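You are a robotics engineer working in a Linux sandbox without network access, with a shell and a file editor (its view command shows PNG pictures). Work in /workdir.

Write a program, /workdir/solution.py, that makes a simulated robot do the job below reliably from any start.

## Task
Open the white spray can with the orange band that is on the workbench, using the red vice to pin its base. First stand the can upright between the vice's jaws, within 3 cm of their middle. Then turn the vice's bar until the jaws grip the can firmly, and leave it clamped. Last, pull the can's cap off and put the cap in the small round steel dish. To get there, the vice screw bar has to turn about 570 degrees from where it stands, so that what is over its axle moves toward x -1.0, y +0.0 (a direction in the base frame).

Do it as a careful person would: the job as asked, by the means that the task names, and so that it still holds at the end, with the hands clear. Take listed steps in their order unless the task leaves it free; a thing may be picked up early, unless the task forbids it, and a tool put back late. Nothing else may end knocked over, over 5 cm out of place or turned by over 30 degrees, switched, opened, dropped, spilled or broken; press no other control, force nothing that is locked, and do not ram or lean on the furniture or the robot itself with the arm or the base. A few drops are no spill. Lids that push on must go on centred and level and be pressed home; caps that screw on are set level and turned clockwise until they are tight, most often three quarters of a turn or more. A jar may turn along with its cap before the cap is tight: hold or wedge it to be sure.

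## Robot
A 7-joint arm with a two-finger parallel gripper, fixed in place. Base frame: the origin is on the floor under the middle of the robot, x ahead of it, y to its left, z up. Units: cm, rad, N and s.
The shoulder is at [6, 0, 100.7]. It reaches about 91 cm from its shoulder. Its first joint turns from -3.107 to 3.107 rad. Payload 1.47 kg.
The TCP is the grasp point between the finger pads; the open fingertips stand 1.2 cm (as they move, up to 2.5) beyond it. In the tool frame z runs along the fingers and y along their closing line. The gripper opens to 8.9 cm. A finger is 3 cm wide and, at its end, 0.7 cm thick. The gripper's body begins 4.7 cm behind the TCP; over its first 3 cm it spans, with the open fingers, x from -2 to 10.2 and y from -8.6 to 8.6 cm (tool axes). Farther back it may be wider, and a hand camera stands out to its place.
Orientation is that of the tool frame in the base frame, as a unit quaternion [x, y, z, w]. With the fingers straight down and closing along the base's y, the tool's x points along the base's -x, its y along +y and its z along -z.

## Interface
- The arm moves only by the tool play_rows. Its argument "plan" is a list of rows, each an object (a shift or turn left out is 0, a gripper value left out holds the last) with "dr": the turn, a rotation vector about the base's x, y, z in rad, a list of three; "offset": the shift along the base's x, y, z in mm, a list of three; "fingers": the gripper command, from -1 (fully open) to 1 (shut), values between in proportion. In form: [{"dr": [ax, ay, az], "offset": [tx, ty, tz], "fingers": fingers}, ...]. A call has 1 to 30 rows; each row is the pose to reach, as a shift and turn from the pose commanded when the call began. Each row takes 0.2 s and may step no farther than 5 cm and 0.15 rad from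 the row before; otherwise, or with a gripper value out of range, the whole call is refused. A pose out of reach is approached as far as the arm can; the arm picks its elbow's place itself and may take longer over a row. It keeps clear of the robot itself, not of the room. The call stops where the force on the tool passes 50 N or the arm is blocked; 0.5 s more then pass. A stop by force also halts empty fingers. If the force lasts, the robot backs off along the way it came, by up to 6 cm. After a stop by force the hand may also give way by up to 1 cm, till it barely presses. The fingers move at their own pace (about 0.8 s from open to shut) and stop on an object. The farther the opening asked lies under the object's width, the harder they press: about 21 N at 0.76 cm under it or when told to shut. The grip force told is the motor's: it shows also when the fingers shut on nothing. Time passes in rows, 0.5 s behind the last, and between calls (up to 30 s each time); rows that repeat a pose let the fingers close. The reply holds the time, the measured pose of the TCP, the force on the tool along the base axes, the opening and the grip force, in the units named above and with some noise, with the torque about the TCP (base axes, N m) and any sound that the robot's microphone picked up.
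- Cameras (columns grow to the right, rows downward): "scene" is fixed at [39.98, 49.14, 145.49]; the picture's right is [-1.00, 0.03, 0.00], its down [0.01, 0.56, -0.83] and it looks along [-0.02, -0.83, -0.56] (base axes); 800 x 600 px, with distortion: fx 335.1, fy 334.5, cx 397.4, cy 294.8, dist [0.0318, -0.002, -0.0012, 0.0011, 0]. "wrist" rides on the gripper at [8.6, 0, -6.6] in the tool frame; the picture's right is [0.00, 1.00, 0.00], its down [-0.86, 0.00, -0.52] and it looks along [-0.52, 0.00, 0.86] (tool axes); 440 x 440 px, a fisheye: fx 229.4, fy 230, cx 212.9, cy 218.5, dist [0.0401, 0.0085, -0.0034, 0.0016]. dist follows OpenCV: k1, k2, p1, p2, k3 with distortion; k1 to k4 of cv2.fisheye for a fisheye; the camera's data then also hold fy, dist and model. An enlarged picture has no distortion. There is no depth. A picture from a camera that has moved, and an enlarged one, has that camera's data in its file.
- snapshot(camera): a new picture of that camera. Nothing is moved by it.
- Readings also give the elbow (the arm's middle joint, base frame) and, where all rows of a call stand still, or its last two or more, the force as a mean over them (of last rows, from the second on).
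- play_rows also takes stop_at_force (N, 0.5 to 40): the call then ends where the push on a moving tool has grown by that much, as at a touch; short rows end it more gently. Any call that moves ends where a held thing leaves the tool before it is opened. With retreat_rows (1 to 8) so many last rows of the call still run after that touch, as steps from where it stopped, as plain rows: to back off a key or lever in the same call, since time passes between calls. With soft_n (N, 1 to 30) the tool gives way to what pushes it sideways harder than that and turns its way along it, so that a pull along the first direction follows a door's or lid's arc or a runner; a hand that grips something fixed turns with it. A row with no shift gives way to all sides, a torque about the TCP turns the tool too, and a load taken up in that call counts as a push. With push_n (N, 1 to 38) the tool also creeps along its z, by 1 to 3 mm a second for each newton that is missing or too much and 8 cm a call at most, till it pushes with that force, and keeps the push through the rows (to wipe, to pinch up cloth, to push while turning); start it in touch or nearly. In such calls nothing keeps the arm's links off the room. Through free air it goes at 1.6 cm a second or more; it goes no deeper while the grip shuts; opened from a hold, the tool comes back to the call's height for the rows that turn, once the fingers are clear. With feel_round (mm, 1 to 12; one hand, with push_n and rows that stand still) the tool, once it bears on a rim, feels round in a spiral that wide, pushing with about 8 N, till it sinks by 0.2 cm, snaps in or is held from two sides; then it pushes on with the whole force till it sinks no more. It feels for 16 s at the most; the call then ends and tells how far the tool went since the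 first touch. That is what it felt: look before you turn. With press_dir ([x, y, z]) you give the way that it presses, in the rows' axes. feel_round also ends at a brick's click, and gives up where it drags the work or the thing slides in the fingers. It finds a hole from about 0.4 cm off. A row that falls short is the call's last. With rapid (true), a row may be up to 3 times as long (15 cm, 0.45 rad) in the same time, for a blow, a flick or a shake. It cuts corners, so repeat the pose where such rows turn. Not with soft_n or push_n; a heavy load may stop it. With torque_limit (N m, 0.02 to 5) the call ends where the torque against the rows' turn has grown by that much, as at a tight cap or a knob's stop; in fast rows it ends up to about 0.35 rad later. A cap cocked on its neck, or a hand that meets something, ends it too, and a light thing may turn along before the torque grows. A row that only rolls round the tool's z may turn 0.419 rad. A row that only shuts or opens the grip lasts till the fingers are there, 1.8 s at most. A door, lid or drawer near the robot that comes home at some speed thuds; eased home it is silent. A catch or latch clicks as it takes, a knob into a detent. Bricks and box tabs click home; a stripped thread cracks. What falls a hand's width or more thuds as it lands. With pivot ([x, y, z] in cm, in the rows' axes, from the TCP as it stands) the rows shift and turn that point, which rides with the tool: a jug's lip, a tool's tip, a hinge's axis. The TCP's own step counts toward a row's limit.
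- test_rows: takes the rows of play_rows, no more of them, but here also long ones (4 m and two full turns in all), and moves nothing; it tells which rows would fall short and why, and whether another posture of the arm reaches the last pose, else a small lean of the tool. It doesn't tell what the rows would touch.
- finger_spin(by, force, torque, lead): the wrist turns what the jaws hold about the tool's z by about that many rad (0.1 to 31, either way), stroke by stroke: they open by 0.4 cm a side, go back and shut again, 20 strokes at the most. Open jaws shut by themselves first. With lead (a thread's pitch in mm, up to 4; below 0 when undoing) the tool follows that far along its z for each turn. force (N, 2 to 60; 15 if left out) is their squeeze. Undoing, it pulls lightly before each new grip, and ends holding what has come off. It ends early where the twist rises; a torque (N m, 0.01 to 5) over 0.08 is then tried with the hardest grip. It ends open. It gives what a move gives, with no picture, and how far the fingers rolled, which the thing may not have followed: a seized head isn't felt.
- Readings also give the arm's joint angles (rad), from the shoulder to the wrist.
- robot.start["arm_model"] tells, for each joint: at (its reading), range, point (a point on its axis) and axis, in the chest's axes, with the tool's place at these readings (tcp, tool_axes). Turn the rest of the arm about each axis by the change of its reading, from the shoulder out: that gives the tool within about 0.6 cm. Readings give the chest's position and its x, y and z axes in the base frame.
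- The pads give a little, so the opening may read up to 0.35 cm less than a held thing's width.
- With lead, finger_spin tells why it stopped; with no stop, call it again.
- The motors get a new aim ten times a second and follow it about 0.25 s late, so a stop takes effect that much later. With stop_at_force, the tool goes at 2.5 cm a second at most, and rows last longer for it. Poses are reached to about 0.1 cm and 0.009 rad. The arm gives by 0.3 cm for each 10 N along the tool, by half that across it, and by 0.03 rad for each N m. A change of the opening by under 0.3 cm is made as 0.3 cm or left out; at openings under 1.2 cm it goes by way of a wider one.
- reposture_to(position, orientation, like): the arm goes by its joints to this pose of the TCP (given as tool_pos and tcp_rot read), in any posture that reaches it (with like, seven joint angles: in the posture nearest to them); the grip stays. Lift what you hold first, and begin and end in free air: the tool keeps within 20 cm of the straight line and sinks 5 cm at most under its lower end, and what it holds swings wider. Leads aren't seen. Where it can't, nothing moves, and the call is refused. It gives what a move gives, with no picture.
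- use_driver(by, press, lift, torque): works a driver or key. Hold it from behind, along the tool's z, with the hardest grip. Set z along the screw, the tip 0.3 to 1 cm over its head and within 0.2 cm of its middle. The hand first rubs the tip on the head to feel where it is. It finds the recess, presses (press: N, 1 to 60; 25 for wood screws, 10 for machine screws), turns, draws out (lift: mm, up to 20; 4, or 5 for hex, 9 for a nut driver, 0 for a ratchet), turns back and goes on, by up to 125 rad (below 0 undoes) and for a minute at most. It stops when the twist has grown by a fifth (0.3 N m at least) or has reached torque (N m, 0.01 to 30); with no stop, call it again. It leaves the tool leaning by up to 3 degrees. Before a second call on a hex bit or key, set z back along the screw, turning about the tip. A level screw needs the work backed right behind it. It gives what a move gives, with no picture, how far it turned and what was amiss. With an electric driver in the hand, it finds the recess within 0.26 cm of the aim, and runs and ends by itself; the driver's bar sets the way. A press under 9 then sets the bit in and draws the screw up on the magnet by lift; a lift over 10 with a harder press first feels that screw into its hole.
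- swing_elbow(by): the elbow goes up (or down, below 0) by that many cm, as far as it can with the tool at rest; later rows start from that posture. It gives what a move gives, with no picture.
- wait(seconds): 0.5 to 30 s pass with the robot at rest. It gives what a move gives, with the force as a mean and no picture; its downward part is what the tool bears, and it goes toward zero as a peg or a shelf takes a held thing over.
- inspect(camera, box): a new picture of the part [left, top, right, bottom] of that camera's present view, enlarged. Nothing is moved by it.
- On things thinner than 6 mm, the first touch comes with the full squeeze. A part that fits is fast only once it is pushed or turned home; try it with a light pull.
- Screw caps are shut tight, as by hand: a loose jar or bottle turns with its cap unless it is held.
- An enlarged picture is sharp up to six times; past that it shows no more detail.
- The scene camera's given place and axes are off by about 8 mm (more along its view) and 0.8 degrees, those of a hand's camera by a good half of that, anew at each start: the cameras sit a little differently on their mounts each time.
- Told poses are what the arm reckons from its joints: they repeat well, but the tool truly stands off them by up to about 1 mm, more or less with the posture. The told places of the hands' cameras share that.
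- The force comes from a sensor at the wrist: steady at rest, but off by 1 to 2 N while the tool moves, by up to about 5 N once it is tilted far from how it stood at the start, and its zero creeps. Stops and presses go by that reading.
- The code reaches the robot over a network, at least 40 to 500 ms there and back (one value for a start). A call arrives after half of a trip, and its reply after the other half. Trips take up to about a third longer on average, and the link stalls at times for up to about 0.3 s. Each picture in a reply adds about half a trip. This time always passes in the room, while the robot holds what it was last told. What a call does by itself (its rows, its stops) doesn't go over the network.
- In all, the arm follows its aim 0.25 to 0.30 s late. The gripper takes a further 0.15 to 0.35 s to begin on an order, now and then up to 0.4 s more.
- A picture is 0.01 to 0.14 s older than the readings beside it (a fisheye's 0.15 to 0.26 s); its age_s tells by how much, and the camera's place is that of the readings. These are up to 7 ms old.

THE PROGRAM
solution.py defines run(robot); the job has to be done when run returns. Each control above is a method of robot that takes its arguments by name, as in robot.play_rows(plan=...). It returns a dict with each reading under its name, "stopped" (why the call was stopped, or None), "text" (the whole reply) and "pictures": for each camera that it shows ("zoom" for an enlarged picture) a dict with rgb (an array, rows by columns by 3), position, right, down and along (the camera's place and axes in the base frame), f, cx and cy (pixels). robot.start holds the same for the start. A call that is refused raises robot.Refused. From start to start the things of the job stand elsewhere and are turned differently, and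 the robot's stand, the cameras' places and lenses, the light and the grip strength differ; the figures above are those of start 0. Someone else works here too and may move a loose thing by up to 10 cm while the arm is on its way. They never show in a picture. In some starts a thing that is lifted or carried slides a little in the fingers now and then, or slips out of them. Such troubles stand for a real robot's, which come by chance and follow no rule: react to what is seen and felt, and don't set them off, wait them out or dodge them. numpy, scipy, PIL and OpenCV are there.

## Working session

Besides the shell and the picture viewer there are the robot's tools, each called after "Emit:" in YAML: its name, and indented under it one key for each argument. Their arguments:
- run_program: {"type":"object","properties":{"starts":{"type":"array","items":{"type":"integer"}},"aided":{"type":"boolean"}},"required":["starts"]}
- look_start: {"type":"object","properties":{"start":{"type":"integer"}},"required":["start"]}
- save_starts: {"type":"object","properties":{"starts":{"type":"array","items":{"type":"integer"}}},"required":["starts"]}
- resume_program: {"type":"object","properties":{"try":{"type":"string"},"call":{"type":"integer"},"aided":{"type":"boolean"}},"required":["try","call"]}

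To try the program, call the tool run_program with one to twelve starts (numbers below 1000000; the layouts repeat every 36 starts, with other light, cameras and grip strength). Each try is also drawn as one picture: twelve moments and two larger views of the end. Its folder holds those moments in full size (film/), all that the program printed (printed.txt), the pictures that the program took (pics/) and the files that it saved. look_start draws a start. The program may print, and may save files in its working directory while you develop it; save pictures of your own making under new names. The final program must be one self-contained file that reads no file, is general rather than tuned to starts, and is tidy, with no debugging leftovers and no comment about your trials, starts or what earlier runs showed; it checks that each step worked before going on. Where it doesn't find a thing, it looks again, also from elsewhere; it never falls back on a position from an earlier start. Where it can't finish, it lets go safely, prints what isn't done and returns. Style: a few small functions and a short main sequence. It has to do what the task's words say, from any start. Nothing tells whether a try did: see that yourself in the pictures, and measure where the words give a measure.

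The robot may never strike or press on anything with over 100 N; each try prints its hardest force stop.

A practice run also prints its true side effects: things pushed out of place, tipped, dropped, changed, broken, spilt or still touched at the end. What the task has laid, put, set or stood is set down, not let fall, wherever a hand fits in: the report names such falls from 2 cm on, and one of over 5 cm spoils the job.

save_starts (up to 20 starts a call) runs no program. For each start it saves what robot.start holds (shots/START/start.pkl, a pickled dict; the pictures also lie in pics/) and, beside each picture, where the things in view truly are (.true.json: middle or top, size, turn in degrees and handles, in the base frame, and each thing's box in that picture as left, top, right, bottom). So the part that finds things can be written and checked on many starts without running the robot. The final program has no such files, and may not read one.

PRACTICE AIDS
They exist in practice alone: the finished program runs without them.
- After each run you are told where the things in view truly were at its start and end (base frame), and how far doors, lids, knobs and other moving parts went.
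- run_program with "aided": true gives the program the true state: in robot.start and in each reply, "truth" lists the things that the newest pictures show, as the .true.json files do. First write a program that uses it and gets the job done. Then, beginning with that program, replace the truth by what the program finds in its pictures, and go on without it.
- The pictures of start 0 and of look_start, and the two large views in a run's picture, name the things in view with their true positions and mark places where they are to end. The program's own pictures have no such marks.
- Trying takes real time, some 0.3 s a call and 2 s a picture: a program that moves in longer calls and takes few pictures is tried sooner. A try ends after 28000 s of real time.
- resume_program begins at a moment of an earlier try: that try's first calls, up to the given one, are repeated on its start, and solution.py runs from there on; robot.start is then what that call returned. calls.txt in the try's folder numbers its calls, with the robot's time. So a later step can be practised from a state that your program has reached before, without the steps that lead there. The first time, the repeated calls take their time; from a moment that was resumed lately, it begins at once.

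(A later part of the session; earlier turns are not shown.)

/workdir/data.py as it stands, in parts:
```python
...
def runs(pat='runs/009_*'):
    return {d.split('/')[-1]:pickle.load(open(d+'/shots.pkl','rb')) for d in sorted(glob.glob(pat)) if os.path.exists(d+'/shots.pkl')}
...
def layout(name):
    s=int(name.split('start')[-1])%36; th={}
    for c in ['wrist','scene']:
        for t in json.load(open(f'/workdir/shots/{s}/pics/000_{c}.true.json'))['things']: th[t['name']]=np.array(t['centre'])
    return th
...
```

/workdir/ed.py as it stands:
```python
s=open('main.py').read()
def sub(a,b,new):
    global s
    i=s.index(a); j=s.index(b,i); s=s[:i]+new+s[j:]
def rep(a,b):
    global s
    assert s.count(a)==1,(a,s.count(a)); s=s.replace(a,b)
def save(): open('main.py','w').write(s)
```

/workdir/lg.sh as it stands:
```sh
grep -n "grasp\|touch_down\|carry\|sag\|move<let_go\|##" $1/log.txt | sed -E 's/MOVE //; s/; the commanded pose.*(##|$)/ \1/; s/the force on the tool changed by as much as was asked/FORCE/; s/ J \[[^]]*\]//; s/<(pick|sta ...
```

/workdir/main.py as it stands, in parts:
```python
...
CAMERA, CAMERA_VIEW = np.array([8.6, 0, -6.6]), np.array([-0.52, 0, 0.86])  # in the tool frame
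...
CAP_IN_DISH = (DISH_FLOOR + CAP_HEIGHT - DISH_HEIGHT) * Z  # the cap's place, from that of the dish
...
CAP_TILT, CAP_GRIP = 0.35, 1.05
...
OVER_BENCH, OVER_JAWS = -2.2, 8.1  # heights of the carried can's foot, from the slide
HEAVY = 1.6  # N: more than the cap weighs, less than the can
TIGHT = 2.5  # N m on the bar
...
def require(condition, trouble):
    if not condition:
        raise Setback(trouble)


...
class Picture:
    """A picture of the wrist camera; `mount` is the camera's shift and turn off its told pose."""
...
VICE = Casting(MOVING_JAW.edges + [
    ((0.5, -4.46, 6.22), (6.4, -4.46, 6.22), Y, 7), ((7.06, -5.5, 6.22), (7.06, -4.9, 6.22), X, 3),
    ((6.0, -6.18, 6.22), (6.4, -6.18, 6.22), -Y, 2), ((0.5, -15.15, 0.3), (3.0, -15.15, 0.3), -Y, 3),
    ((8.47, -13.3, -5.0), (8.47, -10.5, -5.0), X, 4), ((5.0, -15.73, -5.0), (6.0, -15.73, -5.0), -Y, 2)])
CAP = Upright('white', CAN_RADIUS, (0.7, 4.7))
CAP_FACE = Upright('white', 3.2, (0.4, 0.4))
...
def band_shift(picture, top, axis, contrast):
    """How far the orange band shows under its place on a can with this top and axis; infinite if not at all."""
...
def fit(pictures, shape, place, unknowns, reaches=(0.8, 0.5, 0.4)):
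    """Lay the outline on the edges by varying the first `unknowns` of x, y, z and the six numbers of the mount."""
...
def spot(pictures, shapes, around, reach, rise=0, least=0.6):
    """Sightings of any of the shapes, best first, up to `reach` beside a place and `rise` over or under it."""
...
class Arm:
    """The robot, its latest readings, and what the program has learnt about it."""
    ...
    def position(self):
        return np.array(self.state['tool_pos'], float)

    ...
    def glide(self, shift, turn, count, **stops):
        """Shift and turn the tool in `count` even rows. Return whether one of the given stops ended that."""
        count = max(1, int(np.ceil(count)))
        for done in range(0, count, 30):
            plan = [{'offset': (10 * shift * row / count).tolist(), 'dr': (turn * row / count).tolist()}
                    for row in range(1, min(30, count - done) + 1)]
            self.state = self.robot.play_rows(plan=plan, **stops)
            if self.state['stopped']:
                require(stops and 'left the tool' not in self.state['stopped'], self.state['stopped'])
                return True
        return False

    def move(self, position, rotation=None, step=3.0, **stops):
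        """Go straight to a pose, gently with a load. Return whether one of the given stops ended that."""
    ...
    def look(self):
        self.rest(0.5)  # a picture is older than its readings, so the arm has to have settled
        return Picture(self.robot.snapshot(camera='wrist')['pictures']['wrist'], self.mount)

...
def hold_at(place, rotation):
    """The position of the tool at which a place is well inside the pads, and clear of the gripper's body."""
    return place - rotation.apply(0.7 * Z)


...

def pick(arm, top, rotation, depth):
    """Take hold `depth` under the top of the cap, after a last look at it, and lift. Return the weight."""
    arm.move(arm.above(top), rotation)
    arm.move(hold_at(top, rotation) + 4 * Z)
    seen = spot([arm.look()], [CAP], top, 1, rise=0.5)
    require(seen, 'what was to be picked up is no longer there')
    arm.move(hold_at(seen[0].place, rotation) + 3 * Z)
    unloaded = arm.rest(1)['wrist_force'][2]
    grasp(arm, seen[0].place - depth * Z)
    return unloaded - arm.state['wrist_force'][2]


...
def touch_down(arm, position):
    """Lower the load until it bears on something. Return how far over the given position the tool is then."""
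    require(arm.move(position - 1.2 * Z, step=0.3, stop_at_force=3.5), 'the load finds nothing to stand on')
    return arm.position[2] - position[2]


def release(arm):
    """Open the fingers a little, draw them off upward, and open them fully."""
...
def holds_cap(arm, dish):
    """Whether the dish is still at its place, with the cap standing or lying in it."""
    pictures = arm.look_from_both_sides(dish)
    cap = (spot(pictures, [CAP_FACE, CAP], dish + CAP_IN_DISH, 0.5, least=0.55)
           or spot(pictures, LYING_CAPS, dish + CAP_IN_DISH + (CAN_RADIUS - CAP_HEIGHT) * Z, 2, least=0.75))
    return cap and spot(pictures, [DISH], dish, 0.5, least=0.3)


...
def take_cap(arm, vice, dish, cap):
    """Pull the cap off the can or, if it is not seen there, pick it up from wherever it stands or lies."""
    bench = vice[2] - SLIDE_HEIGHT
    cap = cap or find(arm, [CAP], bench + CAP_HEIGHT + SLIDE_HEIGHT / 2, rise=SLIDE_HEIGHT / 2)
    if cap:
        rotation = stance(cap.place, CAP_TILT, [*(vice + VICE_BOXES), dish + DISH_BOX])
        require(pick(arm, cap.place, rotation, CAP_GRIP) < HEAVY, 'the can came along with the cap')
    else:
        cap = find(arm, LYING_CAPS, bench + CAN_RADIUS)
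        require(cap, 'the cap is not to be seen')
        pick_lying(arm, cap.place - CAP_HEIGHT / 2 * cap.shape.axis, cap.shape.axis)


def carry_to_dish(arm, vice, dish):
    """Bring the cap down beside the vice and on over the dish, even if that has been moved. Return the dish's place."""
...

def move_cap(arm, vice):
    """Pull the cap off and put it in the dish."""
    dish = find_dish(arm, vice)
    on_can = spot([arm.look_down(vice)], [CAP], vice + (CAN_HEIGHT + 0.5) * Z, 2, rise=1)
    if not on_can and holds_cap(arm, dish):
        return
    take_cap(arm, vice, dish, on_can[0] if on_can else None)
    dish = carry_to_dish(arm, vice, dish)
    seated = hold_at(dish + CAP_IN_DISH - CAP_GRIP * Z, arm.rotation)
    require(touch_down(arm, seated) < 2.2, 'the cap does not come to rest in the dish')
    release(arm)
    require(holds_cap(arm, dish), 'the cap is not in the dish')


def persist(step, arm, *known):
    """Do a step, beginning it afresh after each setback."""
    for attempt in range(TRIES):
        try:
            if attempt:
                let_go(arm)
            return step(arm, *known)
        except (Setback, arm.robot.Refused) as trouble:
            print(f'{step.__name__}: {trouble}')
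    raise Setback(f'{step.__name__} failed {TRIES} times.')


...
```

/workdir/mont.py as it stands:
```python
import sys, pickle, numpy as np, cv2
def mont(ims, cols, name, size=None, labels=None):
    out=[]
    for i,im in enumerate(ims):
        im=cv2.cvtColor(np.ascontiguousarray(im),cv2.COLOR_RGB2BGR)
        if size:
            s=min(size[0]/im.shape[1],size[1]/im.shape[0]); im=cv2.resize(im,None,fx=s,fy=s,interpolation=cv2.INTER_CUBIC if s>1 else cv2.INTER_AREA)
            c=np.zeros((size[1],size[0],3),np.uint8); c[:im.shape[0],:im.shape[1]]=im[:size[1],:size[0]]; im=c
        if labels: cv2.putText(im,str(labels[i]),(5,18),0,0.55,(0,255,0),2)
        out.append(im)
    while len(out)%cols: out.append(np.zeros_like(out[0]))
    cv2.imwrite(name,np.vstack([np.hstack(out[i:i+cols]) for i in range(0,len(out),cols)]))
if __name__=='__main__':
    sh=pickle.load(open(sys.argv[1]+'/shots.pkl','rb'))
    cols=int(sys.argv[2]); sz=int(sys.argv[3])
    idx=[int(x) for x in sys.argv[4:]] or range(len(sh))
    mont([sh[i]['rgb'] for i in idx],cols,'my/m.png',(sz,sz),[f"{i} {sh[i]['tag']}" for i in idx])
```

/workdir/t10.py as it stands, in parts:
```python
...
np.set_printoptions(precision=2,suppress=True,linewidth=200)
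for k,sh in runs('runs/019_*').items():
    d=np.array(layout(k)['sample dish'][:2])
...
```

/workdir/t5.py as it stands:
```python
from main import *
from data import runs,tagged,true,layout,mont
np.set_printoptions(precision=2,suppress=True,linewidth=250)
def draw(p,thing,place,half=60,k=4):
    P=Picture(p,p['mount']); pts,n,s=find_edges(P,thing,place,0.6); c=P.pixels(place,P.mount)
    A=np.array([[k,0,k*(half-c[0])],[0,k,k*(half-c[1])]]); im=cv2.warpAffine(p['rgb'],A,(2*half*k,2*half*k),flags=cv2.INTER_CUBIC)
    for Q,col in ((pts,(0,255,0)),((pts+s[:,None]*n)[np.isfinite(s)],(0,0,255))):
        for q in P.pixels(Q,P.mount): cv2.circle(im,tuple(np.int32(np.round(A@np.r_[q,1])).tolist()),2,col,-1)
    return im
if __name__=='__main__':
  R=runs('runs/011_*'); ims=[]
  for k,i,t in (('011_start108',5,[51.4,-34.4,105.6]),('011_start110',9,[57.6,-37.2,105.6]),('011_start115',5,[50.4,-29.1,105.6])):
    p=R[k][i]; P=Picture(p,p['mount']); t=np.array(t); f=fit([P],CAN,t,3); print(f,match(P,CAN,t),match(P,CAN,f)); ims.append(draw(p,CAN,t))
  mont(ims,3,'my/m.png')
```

```bash
cd /workdir && cat > e6.py <<'EOF'
from ed import *
rep("HEAVY = 1.6 ", "OVER_RIM = 2.6  # the least height of the tool over the dish at which the fingers open clear of its rim\nHEAVY = 1.6 ")
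rep("def move_cap(arm", '''def place_cap(arm, dish):
    """Set the cap down in the dish, and let go of it with the fingertips out of the dish."""
    seated = hold_at(dish + CAP_IN_DISH - CAP_GRIP * Z, arm.rotation)
    require(touch_down(arm, seated) < 2.2, 'the cap does not come to rest in the dish')
    arm.move(arm.position + max(0, dish[2] + OVER_RIM - arm.position[2]) * Z)
    release(arm)
    require(holds_cap(arm, dish), 'the cap is not in the dish')


def move_cap(arm''')
sub("    dish = carry_to_dish(arm, vice, dish)\n", "def persist(", "    place_cap(arm, carry_to_dish(arm, vice, dish))\n\n\n")
save()
EOF
python3 e6.py && cp main.py solution.py && python3 -c "import solution" && ls runs/026_start143/pics | grep png | tr '\n' ' '; sed -n 36,100p runs/026_start143/calls.txt | sed 's/ s / /; s/play_rows/P/' | tr '\n' ';'; python3 - <<'EOF'
from mont import mont
from PIL import Image
import numpy as np,json,glob
f=sorted(glob.glob('runs/026_start143/pics/*_wrist.png'))[9:21]
mont([np.array(Image.open(i).convert('RGB')) for i in f],4,'my/m.png',(330,330),[i[-13:-10] for i in f])
for i in f: print(i[-13:-10],json.load(open(i[:-3]+'json'))['position'])
EOF
```

```text
000_scene.png 000_wrist.png 005_wrist.png 009_wrist.png 013_wrist.png 017_wrist.png 021_wrist.png 027_wrist.png 031_wrist.png 035_wrist.png 040_wrist.png 050_wrist.png 055_wrist.png 059_wrist.png 063_wrist.png 069_wrist.png 072_wrist.png 078_wrist.png 081_wrist.png 086_wrist.png 104_wrist.png 108_wrist.png 111_wrist.png 116_wrist.png 124_wrist.png 129_wrist.png 132_wrist.png 136_wrist.png 148_wrist.png 151_wrist.png 210_wrist.png 214_wrist.png 217_wrist.png 220_wrist.png 223_wrist.png 227_wrist.png 240_wrist.png 249_wrist.png 253_wrist.png 36 70.7 P;37 72.2 wait;38 72.6 snapshot;39 79.9 P;40 81.6 P;41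 83.1 wait;42 83.5 snapshot;43 86.3 P;44 87.8 wait;45 88.3 snapshot;46 93.9 P;47 95.4 wait;48 95.8 snapshot;49 101.3 P;50 106.0 P;51 107.5 wait;52 107.9 snapshot;53 110.0 P;54 111.5 wait;55 111.9 snapshot;56 113.3 P;57 118.1 P;58 119.6 wait;59 120.0 snapshot;60 122.1 P;61 123.5 wait;62 124.0 snapshot;63 125.6 P;64 130.4 P;65 131.9 wait;66 132.3 snapshot;67 134.4 P;68 136.4 wait;69 137.8 P;70 152.9 P;71 159.9 P;72 167.0 P;73 169.9 P;74 171.7 P;75 175.1 P;76 176.7 P;77 179.6 P;78 182.1 P;79 183.6 wait;80 184.1 snapshot;81 187.5 P;82 188.9 wait;83 189.4 snapshot;84 193.3 P;85 194.7 wait;86 195.2 snapshot;87 199.0 P;88 200.8 P;89 202.3 wait;90 202.8 snapshot;91 204.2 P;92 206.2 wait;93 211.6 P;94 213.9 P;95 217.9 P;96 219.4 wait;97 219.9 snapshot;98 227.1 P;99 228.7 P;100 230.2 wait;040 [45.23, -38.53, 119.6]
050 [46.13, -38.37, 110.38]
055 [47.24, -23.81, 113.41]
059 [47.21, -23.18, 117.31]
063 [47.67, -15.1, 123.71]
069 [48.6, -5.42, 118.88]
072 [48.46, -5.42, 123.68]
078 [48.62, -5.16, 118.88]
081 [48.54, -5.19, 123.76]
086 [48.57, -5.79, 118.87]
104 [47.26, -28.15, 128.49]
108 [58.51, -28.43, 128.5]
```

View /workdir/my/m.png

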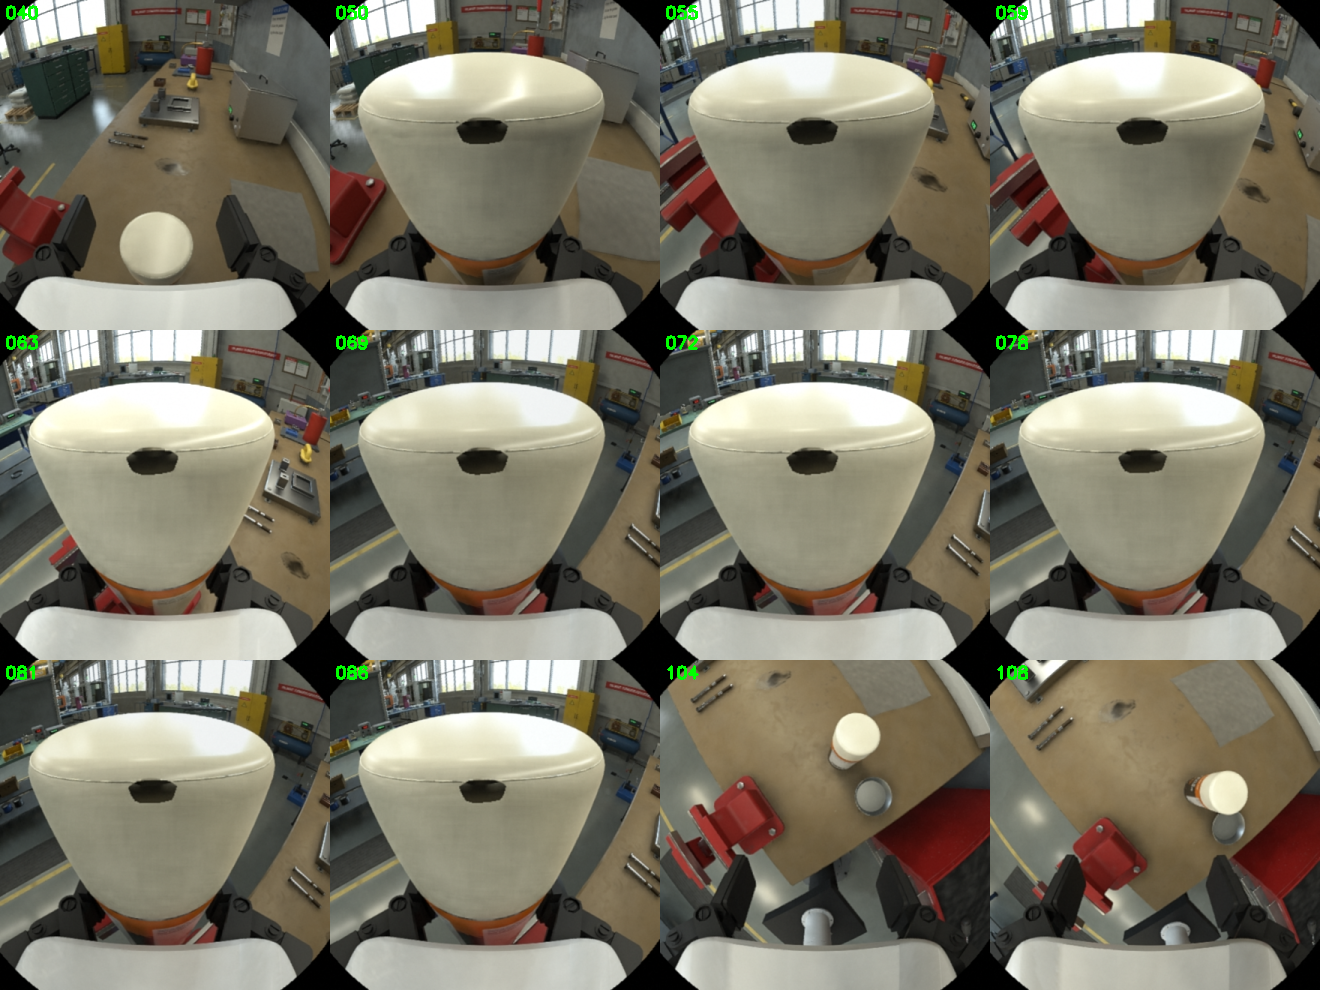

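```bash
cd /workdir && cat > pics.py <<'EOF'
from main import *
from data import layout
from PIL import Image
import glob,json
np.set_printoptions(precision=2,suppress=True,linewidth=200)
def load(run):
    o={}
    for f in sorted(glob.glob(f'runs/{run}/pics/*_wrist.png'))[1:]:
        d=json.load(open(f[:-3]+'json')); d['rgb']=np.array(Image.open(f).convert('RGB')); o[int(f.split('/')[-1].split('_')[0])]=d
    k=list(o); L=layout(run); v=L['vice jaw']+[0,-3.4,-.8]
    P=[Picture(o[i],np.zeros(6)) for i in k[1:5]]; ve=fit(P,VICE,v,9,(2,1,.5,.4))
    for d in o.values(): d['mount']=P[0].mount
    return o,k,L,v,ve
def pic(d): return Picture(d,d['mount'])
def tool(p):
    R=np.array([p['right'],p['down'],p['along']]).T@np.array([[0,1,0],[-.86,0,-.52],[-.52,0,.86]]); return np.array(p['position'])-R@CAMERA,R
EOF
cat > t12.py <<'EOF'
from pics import *
from t5 import draw
from mont import mont
ims=[]
for s in range(132,144):
    o,k,L,v,ve=load(f'026_start{s}'); t=L['brake cleaner can']+[0,0,9.5]
    a=spot([pic(o[k[6]]),pic(o[k[7]])],[CAP],t,6,3.1)[0]; b=spot([pic(o[k[8]])],[CAP],a.place,1,0.5)[0]; c=spot([pic(o[k[8]])],[CAP],a.place,1)[0]
    p,R=tool(o[k[9]])
    print(s,'vice',ve-v,'two',a.place-t,'last',b.place-t,round(b.share,2),'fixed z',c.place-t,round(c.share,2),'held',p+0.7*R[:,2]-t+4*Z,round(band_shift(pic(o[k[9]]),p+0.7*R[:,2]+8*Z,Z,3),2))
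    if s in (142,143): ims+=[draw(o[k[8]],CAP,t,73,3),o[k[9]]['rgb'][:438,:438]]
mont(ims,2,'my/m.png')
EOF
python3 t12.py
```

```text
132 vice [ 0.06 -0.06 -0.11] two [ 0.03 -0.02  0.17] last [ 0.24  0.02 -0.16] 0.79 fixed z [ 0.04 -0.03  0.17] 0.79 held [ 0.31  0.04 -0.12] 0.2
133 vice [ 0.05 -0.    0.03] two [ 0.03 -0.01  0.3 ] last [ 0.9   0.21 -1.07] 0.65 fixed z [0.02 0.03 0.3 ] 0.73 held [ 0.24  0.09 -0.1 ] 0.2
134 vice [ 0.02 -0.01 -0.01] two [-0.03  0.02  0.23] last [ 0.12  0.   -0.11] 0.83 fixed z [-0.07 -0.04  0.23] 0.81 held [ 0.09  0.02 -0.16] 0.5
135 vice [-0.03 -0.08 -0.02] two [-0.03 -0.01  0.21] last [ 0.04 -0.03 -0.15] 0.9 fixed z [-0.14 -0.07  0.21] 0.9 held [ 0.07 -0.03 -0.13] 0.2
136 vice [ 0.1   0.01 -0.11] two [0.06 0.01 0.15] last [ 0.27  0.1  -0.13] 0.85 fixed z [0.11 0.04 0.15] 0.85 held [ 0.28  0.11 -0.16] 0.65
137 vice [ 0.03  0.04 -0.03] two [0.03 0.04 0.23] last [ 0.13  0.06 -0.06] 0.85 fixed z [-0.04  0.04  0.23] 0.88 held [ 0.14  0.1  -0.05] 0.3
138 vice [ 0.05 -0.01 -0.15] two [0.02 0.   0.17] last [ 0.26  0.02 -0.2 ] 0.79 fixed z [ 0.06 -0.07  0.17] 0.79 held [ 0.26  0.05 -0.23] 0.55
139 vice [-0.    0.05 -0.04] two [0.04 0.07 0.23] last [ 0.17  0.15 -0.1 ] 0.85 fixed z [-0.01  0.11  0.23] 0.88 held [ 0.17  0.15 -0.12] 0.25
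140 vice [ 0.02 -0.03 -0.04] two [-0.03 -0.04  0.17] last [ 0.24 -0.   -0.23] 0.75 fixed z [-0.01 -0.06  0.17] 0.73 held [ 0.24  0.06 -0.21] 0.2
141 vice [-0.02 -0.06  0.06] two [-0.01 -0.04  0.33] last [ 0.07 -0.01 -0.  ] 0.85 fixed z [-0.11 -0.08  0.33] 0.9 held [ 0.14 -0.02  0.02] -0.1
142 vice [ 0.04 -0.02  0.08] two [ 0.03 -0.04  0.34] last [ 0.08  0.02 -0.03] 0.88 fixed z [-0.12 -0.08  0.34] 0.88 held [0.23 0.06 0.14] 1.05
143 vice [ 0.1  -0.09 -0.03] two [ 0.02 -0.13  0.13] last [ 0.92  0.03 -1.18] 0.67 fixed z [ 0.05 -0.17  0.13] 0.75 held [ 0.91  0.05 -1.13] 1.9
```

View /workdir/my/m.png

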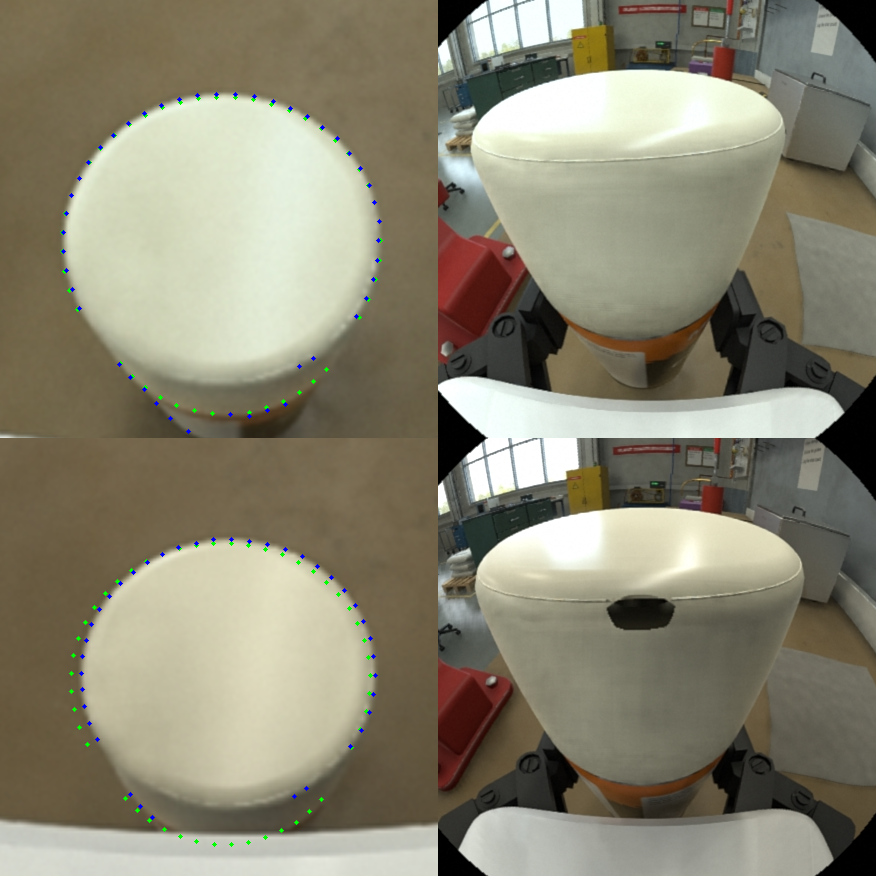

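```bash
cd /workdir && cat > t13.py <<'EOF'
from pics import *
from data import runs
def show(s,a,b,c,t): print(s,'first',a.place-t,round(a.share,2),'free',b.place-t,round(b.share,2),'fixed',c.place-t,round(c.share,2))
for s in range(132,144):
    o,k,L,v,ve=load(f'026_start{s}'); t=v+[0,-.47,17.6]
    i=k.index(159) if s==133 else len(k)-4
    a=spot([pic(o[k[i-1]])],[CAP],ve+18.1*Z,2,1)[0]; P=[pic(o[k[i]])]
    show(s,a,spot(P,[CAP],a.place,1,0.5)[0],spot(P,[CAP],a.place,1)[0],t)
print('can')
for k,sh in runs('runs/019_*').items():
    t=layout(k)['brake cleaner can']+[0,0,9.5]; i=[p['tag'].startswith('pick') for p in sh].index(True)
    a=spot([pic(sh[i-2]),pic(sh[i-1])],[CAP],t,6,3.1)[0]; P=[pic(sh[i])]
    show(k,a,spot(P,[CAP],a.place,1,0.5)[0],spot(P,[CAP],a.place,1)[0],t)
EOF
python3 t13.py
```

```text
132 first [-0.05 -0.03 -0.08] 0.98 free [-0.07 -0.04  0.06] 0.98 fixed [-0.13 -0.04 -0.08] 0.96
133 first [-0.07  0.    0.09] 0.96 free [-0.1  -0.    0.23] 0.98 fixed [-0.16  0.01  0.09] 0.96
134 first [-0.09 -0.02 -0.07] 0.98 free [-0.15 -0.03  0.13] 0.96 fixed [-0.23 -0.01 -0.07] 0.98
135 first [-0.05 -0.06 -0.1 ] 0.98 free [-0.08 -0.06  0.11] 1.0 fixed [-0.17 -0.06 -0.1 ] 1.0
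136 first [ 0.03  0.01 -0.15] 0.98 free [-0.03  0.01  0.04] 0.96 fixed [-0.13  0.02 -0.15] 0.94
137 first [ 0.03  0.03 -0.02] 0.98 free [0.01 0.04 0.15] 0.98 fixed [-0.07  0.05 -0.02] 0.98
138 first [-0.17 -0.   -0.12] 0.98 free [-0.18  0.03  0.01] 0.96 fixed [-0.24  0.05 -0.12] 0.94
139 first [ 0.05  0.08 -0.05] 0.98 free [0.   0.07 0.16] 0.96 fixed [-0.08  0.08 -0.05] 0.98
140 first [-0.08 -0.03 -0.14] 0.98 free [-0.11 -0.05  0.1 ] 0.98 fixed [-0.21 -0.03 -0.14] 0.96
141 first [ 0.1  -0.03  0.04] 0.98 free [ 0.06 -0.07  0.23] 0.94 fixed [-0.02 -0.06  0.04] 0.94
142 first [ 0.22 -0.02  0.03] 0.98 free [ 0.14 -0.    0.23] 0.98 fixed [0.05 0.02 0.03] 0.98
143 first [-0.06 -0.08 -0.1 ] 0.98 free [-0.12 -0.11  0.08] 0.98 fixed [-0.19 -0.1  -0.1 ] 0.96
can
019_start119 first [ 0.06 -0.05  0.26] 0.92 free [ 0.18  0.03 -0.06] 0.73 fixed [-0.03 -0.06  0.26] 0.73
019_start121 first [0.08 0.03 0.29] 0.94 free [ 0.27  0.08 -0.07] 0.81 fixed [0.06 0.03 0.29] 0.83
019_start122 first [0.09 0.01 0.3 ] 0.92 free [ 0.22  0.03 -0.05] 0.77 fixed [ 0.01 -0.02  0.3 ] 0.77
019_start123 first [-0.   -0.02  0.23] 0.92 free [ 0.22  0.04 -0.15] 0.71 fixed [-0.03 -0.01  0.23] 0.71
019_start124 first [ 0.04 -0.08  0.13] 0.92 free [ 0.1  -0.1  -0.16] 0.92 fixed [-0.05 -0.16  0.13] 0.94
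019_start125 first [-0.05 -0.09 -0.02] 0.96 free [ 0.22  0.02 -0.24] 0.73 fixed [ 0.08 -0.02 -0.02] 0.75
019_start126 first [-0.02  0.02  0.34] 0.94 free [0.06 0.   0.03] 0.85 fixed [-0.11 -0.02  0.34] 0.92
019_start127 first [-0.06 -0.03  0.1 ] 0.9 free [ 0.11 -0.1  -0.22] 0.73 fixed [-0.1  -0.15  0.1 ] 0.71
019_start128 first [0.03 0.03 0.11] 0.9 free [ 0.36  0.07 -0.27] 0.75 fixed [ 0.11 -0.01  0.11] 0.75
019_start129 first [-0.05 -0.01  0.2 ] 0.94 free [ 0.16  0.06 -0.24] 0.77 fixed [-0.1  -0.04  0.2 ] 0.73
019_start130 first [-0.07 -0.09 -0.04] 0.94 free [ 0.3  -0.03 -0.24] 0.73 fixed [ 0.18 -0.04 -0.04] 0.73
019_start131 first [ 0.05 -0.04  0.33] 0.92 free [ 0.13 -0.03 -0.02] 0.77 fixed [-0.08 -0.07  0.33] 0.77
```

```bash
cd /workdir && cat > t14.py <<'EOF'
from pics import *
for s in range(132,144):
    o,k,L,v,ve=load(f'026_start{s}')
    i=k.index(172) if s==133 else len(k)-3
    p,R=tool(o[k[i]]); t=p+0.7*R[:,2]+1.05*Z
    a=spot([pic(o[k[i]])],[CAP_FACE],t,0.5,0.5,least=0.3); p0,R0=tool(o[k[i-1]])
    print(s,[(x.place-t,round(x.share,2)) for x in a[:1]],p,p0)
EOF
python3 t14.py
cat > e7.py <<'EOF'
from ed import *
rep('''def pick(arm, top, rotation, depth):
    """Take hold `depth` under the top of the cap, after a last look at it, and lift. Return the weight."""
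''','''def pick(arm, top, rotation, depth, rise=0):
    """Take hold `depth` under the top of the cap, after a last look at it, and lift. Return the weight.

    That look tells the height only if it is from straight above; `rise` is by how much it may then correct it."""
''')
rep("seen = spot([arm.look()], [CAP], top, 1, rise=0.5)", "seen = spot([arm.look()], [CAP], top, 1, rise, least=0.5)")
rep("pick(arm, cap.place, rotation, CAP_GRIP) < HEAVY", "pick(arm, cap.place, rotation, CAP_GRIP, rise=0.5) < HEAVY")
save()
EOF
python3 e7.py && cp main.py solution.py
```

```text
132 [(array([-0.11,  0.03, -0.11]), np.float64(0.81))] [ 30.96 -46.11  97.3 ] [ 46.75  -1.67 116.38]
133 [(array([-0.42,  0.52,  0.37]), np.float64(0.71))] [ 34.78 -43.51  97.43] [ 51.68  -6.6  116.52]
134 [(array([-0.05, -0.06, -0.04]), np.float64(0.77))] [ 38.39 -59.7   97.48] [ 51.69 -11.68 116.41]
135 [(array([-0.07, -0.01, -0.08]), np.float64(0.88))] [ 44.46 -51.03  97.45] [ 51.78  -6.67 116.34]
136 [(array([ 0.11, -0.22, -0.09]), np.float64(0.79))] [ 32.04 -38.53  97.35] [ 46.84  -1.66 116.33]
137 [(array([-0.01, -0.03, -0.13]), np.float64(0.88))] [ 43.53 -49.87  97.42] [ 51.73  -6.54 116.35]
138 [(array([-0.04, -0.  , -0.1 ]), np.float64(0.81))] [ 41.11 -33.25  97.28] [ 56.61 -11.52 116.43]
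139 [(array([-0.03,  0.01, -0.06]), np.float64(0.85))] [ 35.56 -36.58  97.38] [ 51.77  -6.54 116.45]
140 [(array([-0.06,  0.  , -0.04]), np.float64(0.75))] [ 37.89 -55.74  97.4 ] [ 51.66  -6.61 116.39]
141 [(array([-0.  , -0.06, -0.12]), np.float64(0.75))] [ 38.63 -21.53  97.49] [ 56.94  -6.68 116.54]
142 [(array([-0.2 ,  0.22, -0.11]), np.float64(0.81))] [ 36.58 -41.53  97.5 ] [ 52.22  -6.64 116.37]
143 [(array([-0.06, -0.05, -0.13]), np.float64(0.83))] [ 38.94 -38.38  97.41] [ 51.66  -1.78 116.31]
```

```bash
cd /workdir && python3 - <<'EOF'
from pics import *
o,k,L,v,ve=load('026_start133')
open('solution.py','w').write(open('main.py').read()+open('devwrap.py').read()+f'''
def _run(robot):
    arm = Arm(robot); arm.mount = np.array({o[k[0]]['mount'].tolist()}); arm.clear_height = {ve[2]+25.1}; arm.gripping = True
    place_cap(arm, np.array([34.8, -43.4, {ve[2]-3.9}]))
''')
EOF
python3 -c "import solution; print('ok')"
```

```text
ok
```

Emit:
resume_program:
  try: "026_start133"
  call: 141
  aided: true

```text
start 133: the program ran to its end; ended at 285 s after 12 calls; force stops 0; side effects: none; picture: runs/029_start133/film.png
truly, at the start (base frame, cm): brake cleaner can middle [52.0, -38.0, 96.1], turned 0.0 degrees; vice jaw middle [52.0, -2.8, 95.0], slid to 7.2 (shut 0.0, open 8.0); vice screw bar middle [52.0, 4.7, 92.6], turned to 4320.0 degrees (shut 0.0, open 200.0); sample dish middle [34.8, -43.4, 89.1], turned -58.0 degrees; lid middle [52.0, -38.0, 103.3], turned 0.0 degrees
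truly, at the end (base frame, cm): brake cleaner can middle [51.9, -6.7, 102.3], turned 27.0 degrees; vice jaw middle [52.0, -3.7, 95.0], slid to 6.26 (shut 0.0, open 8.0); vice screw bar middle [52.0, 3.8, 92.6], turned to 3753.8 degrees (shut 0.0, open 200.0); sample dish middle [34.6, -43.2, 89.1], turned -58.0 degrees; lid middle [34.5, -42.9, 90.7], turned -23.0 degrees
truly, parts that move: vice jaw slides from 0 (shut) to 80 (open) mm: 72 at the start, 62.6 to 72 on the way, 62.6 at the end; vice screw bar turns from 0 (shut) to 200 (open) degrees: 4320 at the start, 3753.8 to 4320 on the way, 3753.8 at the end; keys drawer slides from 0 (shut) to 408 (open) mm: 0 at the start, 0 to 0 on the way, 0 at the end; springs drawer slides from 0 (shut) to 408 (open) mm: 0 at the start, 0 to 0 on the way, 0 at the end
```

```bash
cd /workdir && cp main.py solution.py && cp main.py main_v7.py && md5sum solution.py && sed -E 's/MOVE //; s/; the commanded pose.*(##|$)/ \1/; s/ J \[[^]]*\]//' runs/029_start133/log.txt | cut -c1-200
```

```text
04a84251205cd9e7bd04b65b93cb60a6  solution.py
move<touch_down<place_cap<_run t 268.9 p [34.69, -43.2, 92.39] F [-0.5, -0.6, 1.2] T [0.15, -0.03, 0.05] w 6.47 27.4 stopped in row 18: the force on the tool changed by as much as was asked 
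move<place_cap<_run t 269.9 p [34.69, -43.16, 92.86] F [-0.8, -1.0, 0.7] T [0.21, -0.08, 0.07] w 6.47 27.2 None
release<place_cap<_run t 274.4 p [34.65, -43.13, 104.88] F [-1.0, -0.6, 0.9] T [0.15, -0.1, 0.06] w 7.81 0.0 None
move<release<place_cap<_run t 277.7 p [34.77, -43.2, 119.36] F [-1.0, -0.6, 0.6] T [0.13, -0.09, 0.07] w 8.88 0.1 None
move<look_down<look_from_both_sides<holds_cap t 279.5 p [41.49, -31.9, 119.35] F [-0.6, -0.8, 1.1] T [0.19, -0.04, 0.07] w 8.88 0.0 None
move<look_down<look_from_both_sides<holds_cap t 283.4 p [21.6, -45.17, 119.38] F [-0.7, -0.5, 0.7] T [0.12, -0.06, 0.06] w 8.88 0.1 None
SPOT holds_cap<place_cap<_run Upright-white pics [0, 1] around [ 34.8  -43.4   93.03] 0.5 0 -> [ 34.55 -42.91  93.03] 0.77 cpu 0.0
SPOT holds_cap<place_cap<_run Upright-grey pics [0, 1] around [ 34.8  -43.4   90.33] 0.5 0 -> [ 34.73 -43.06  90.33] 0.92 cpu 0.0
```

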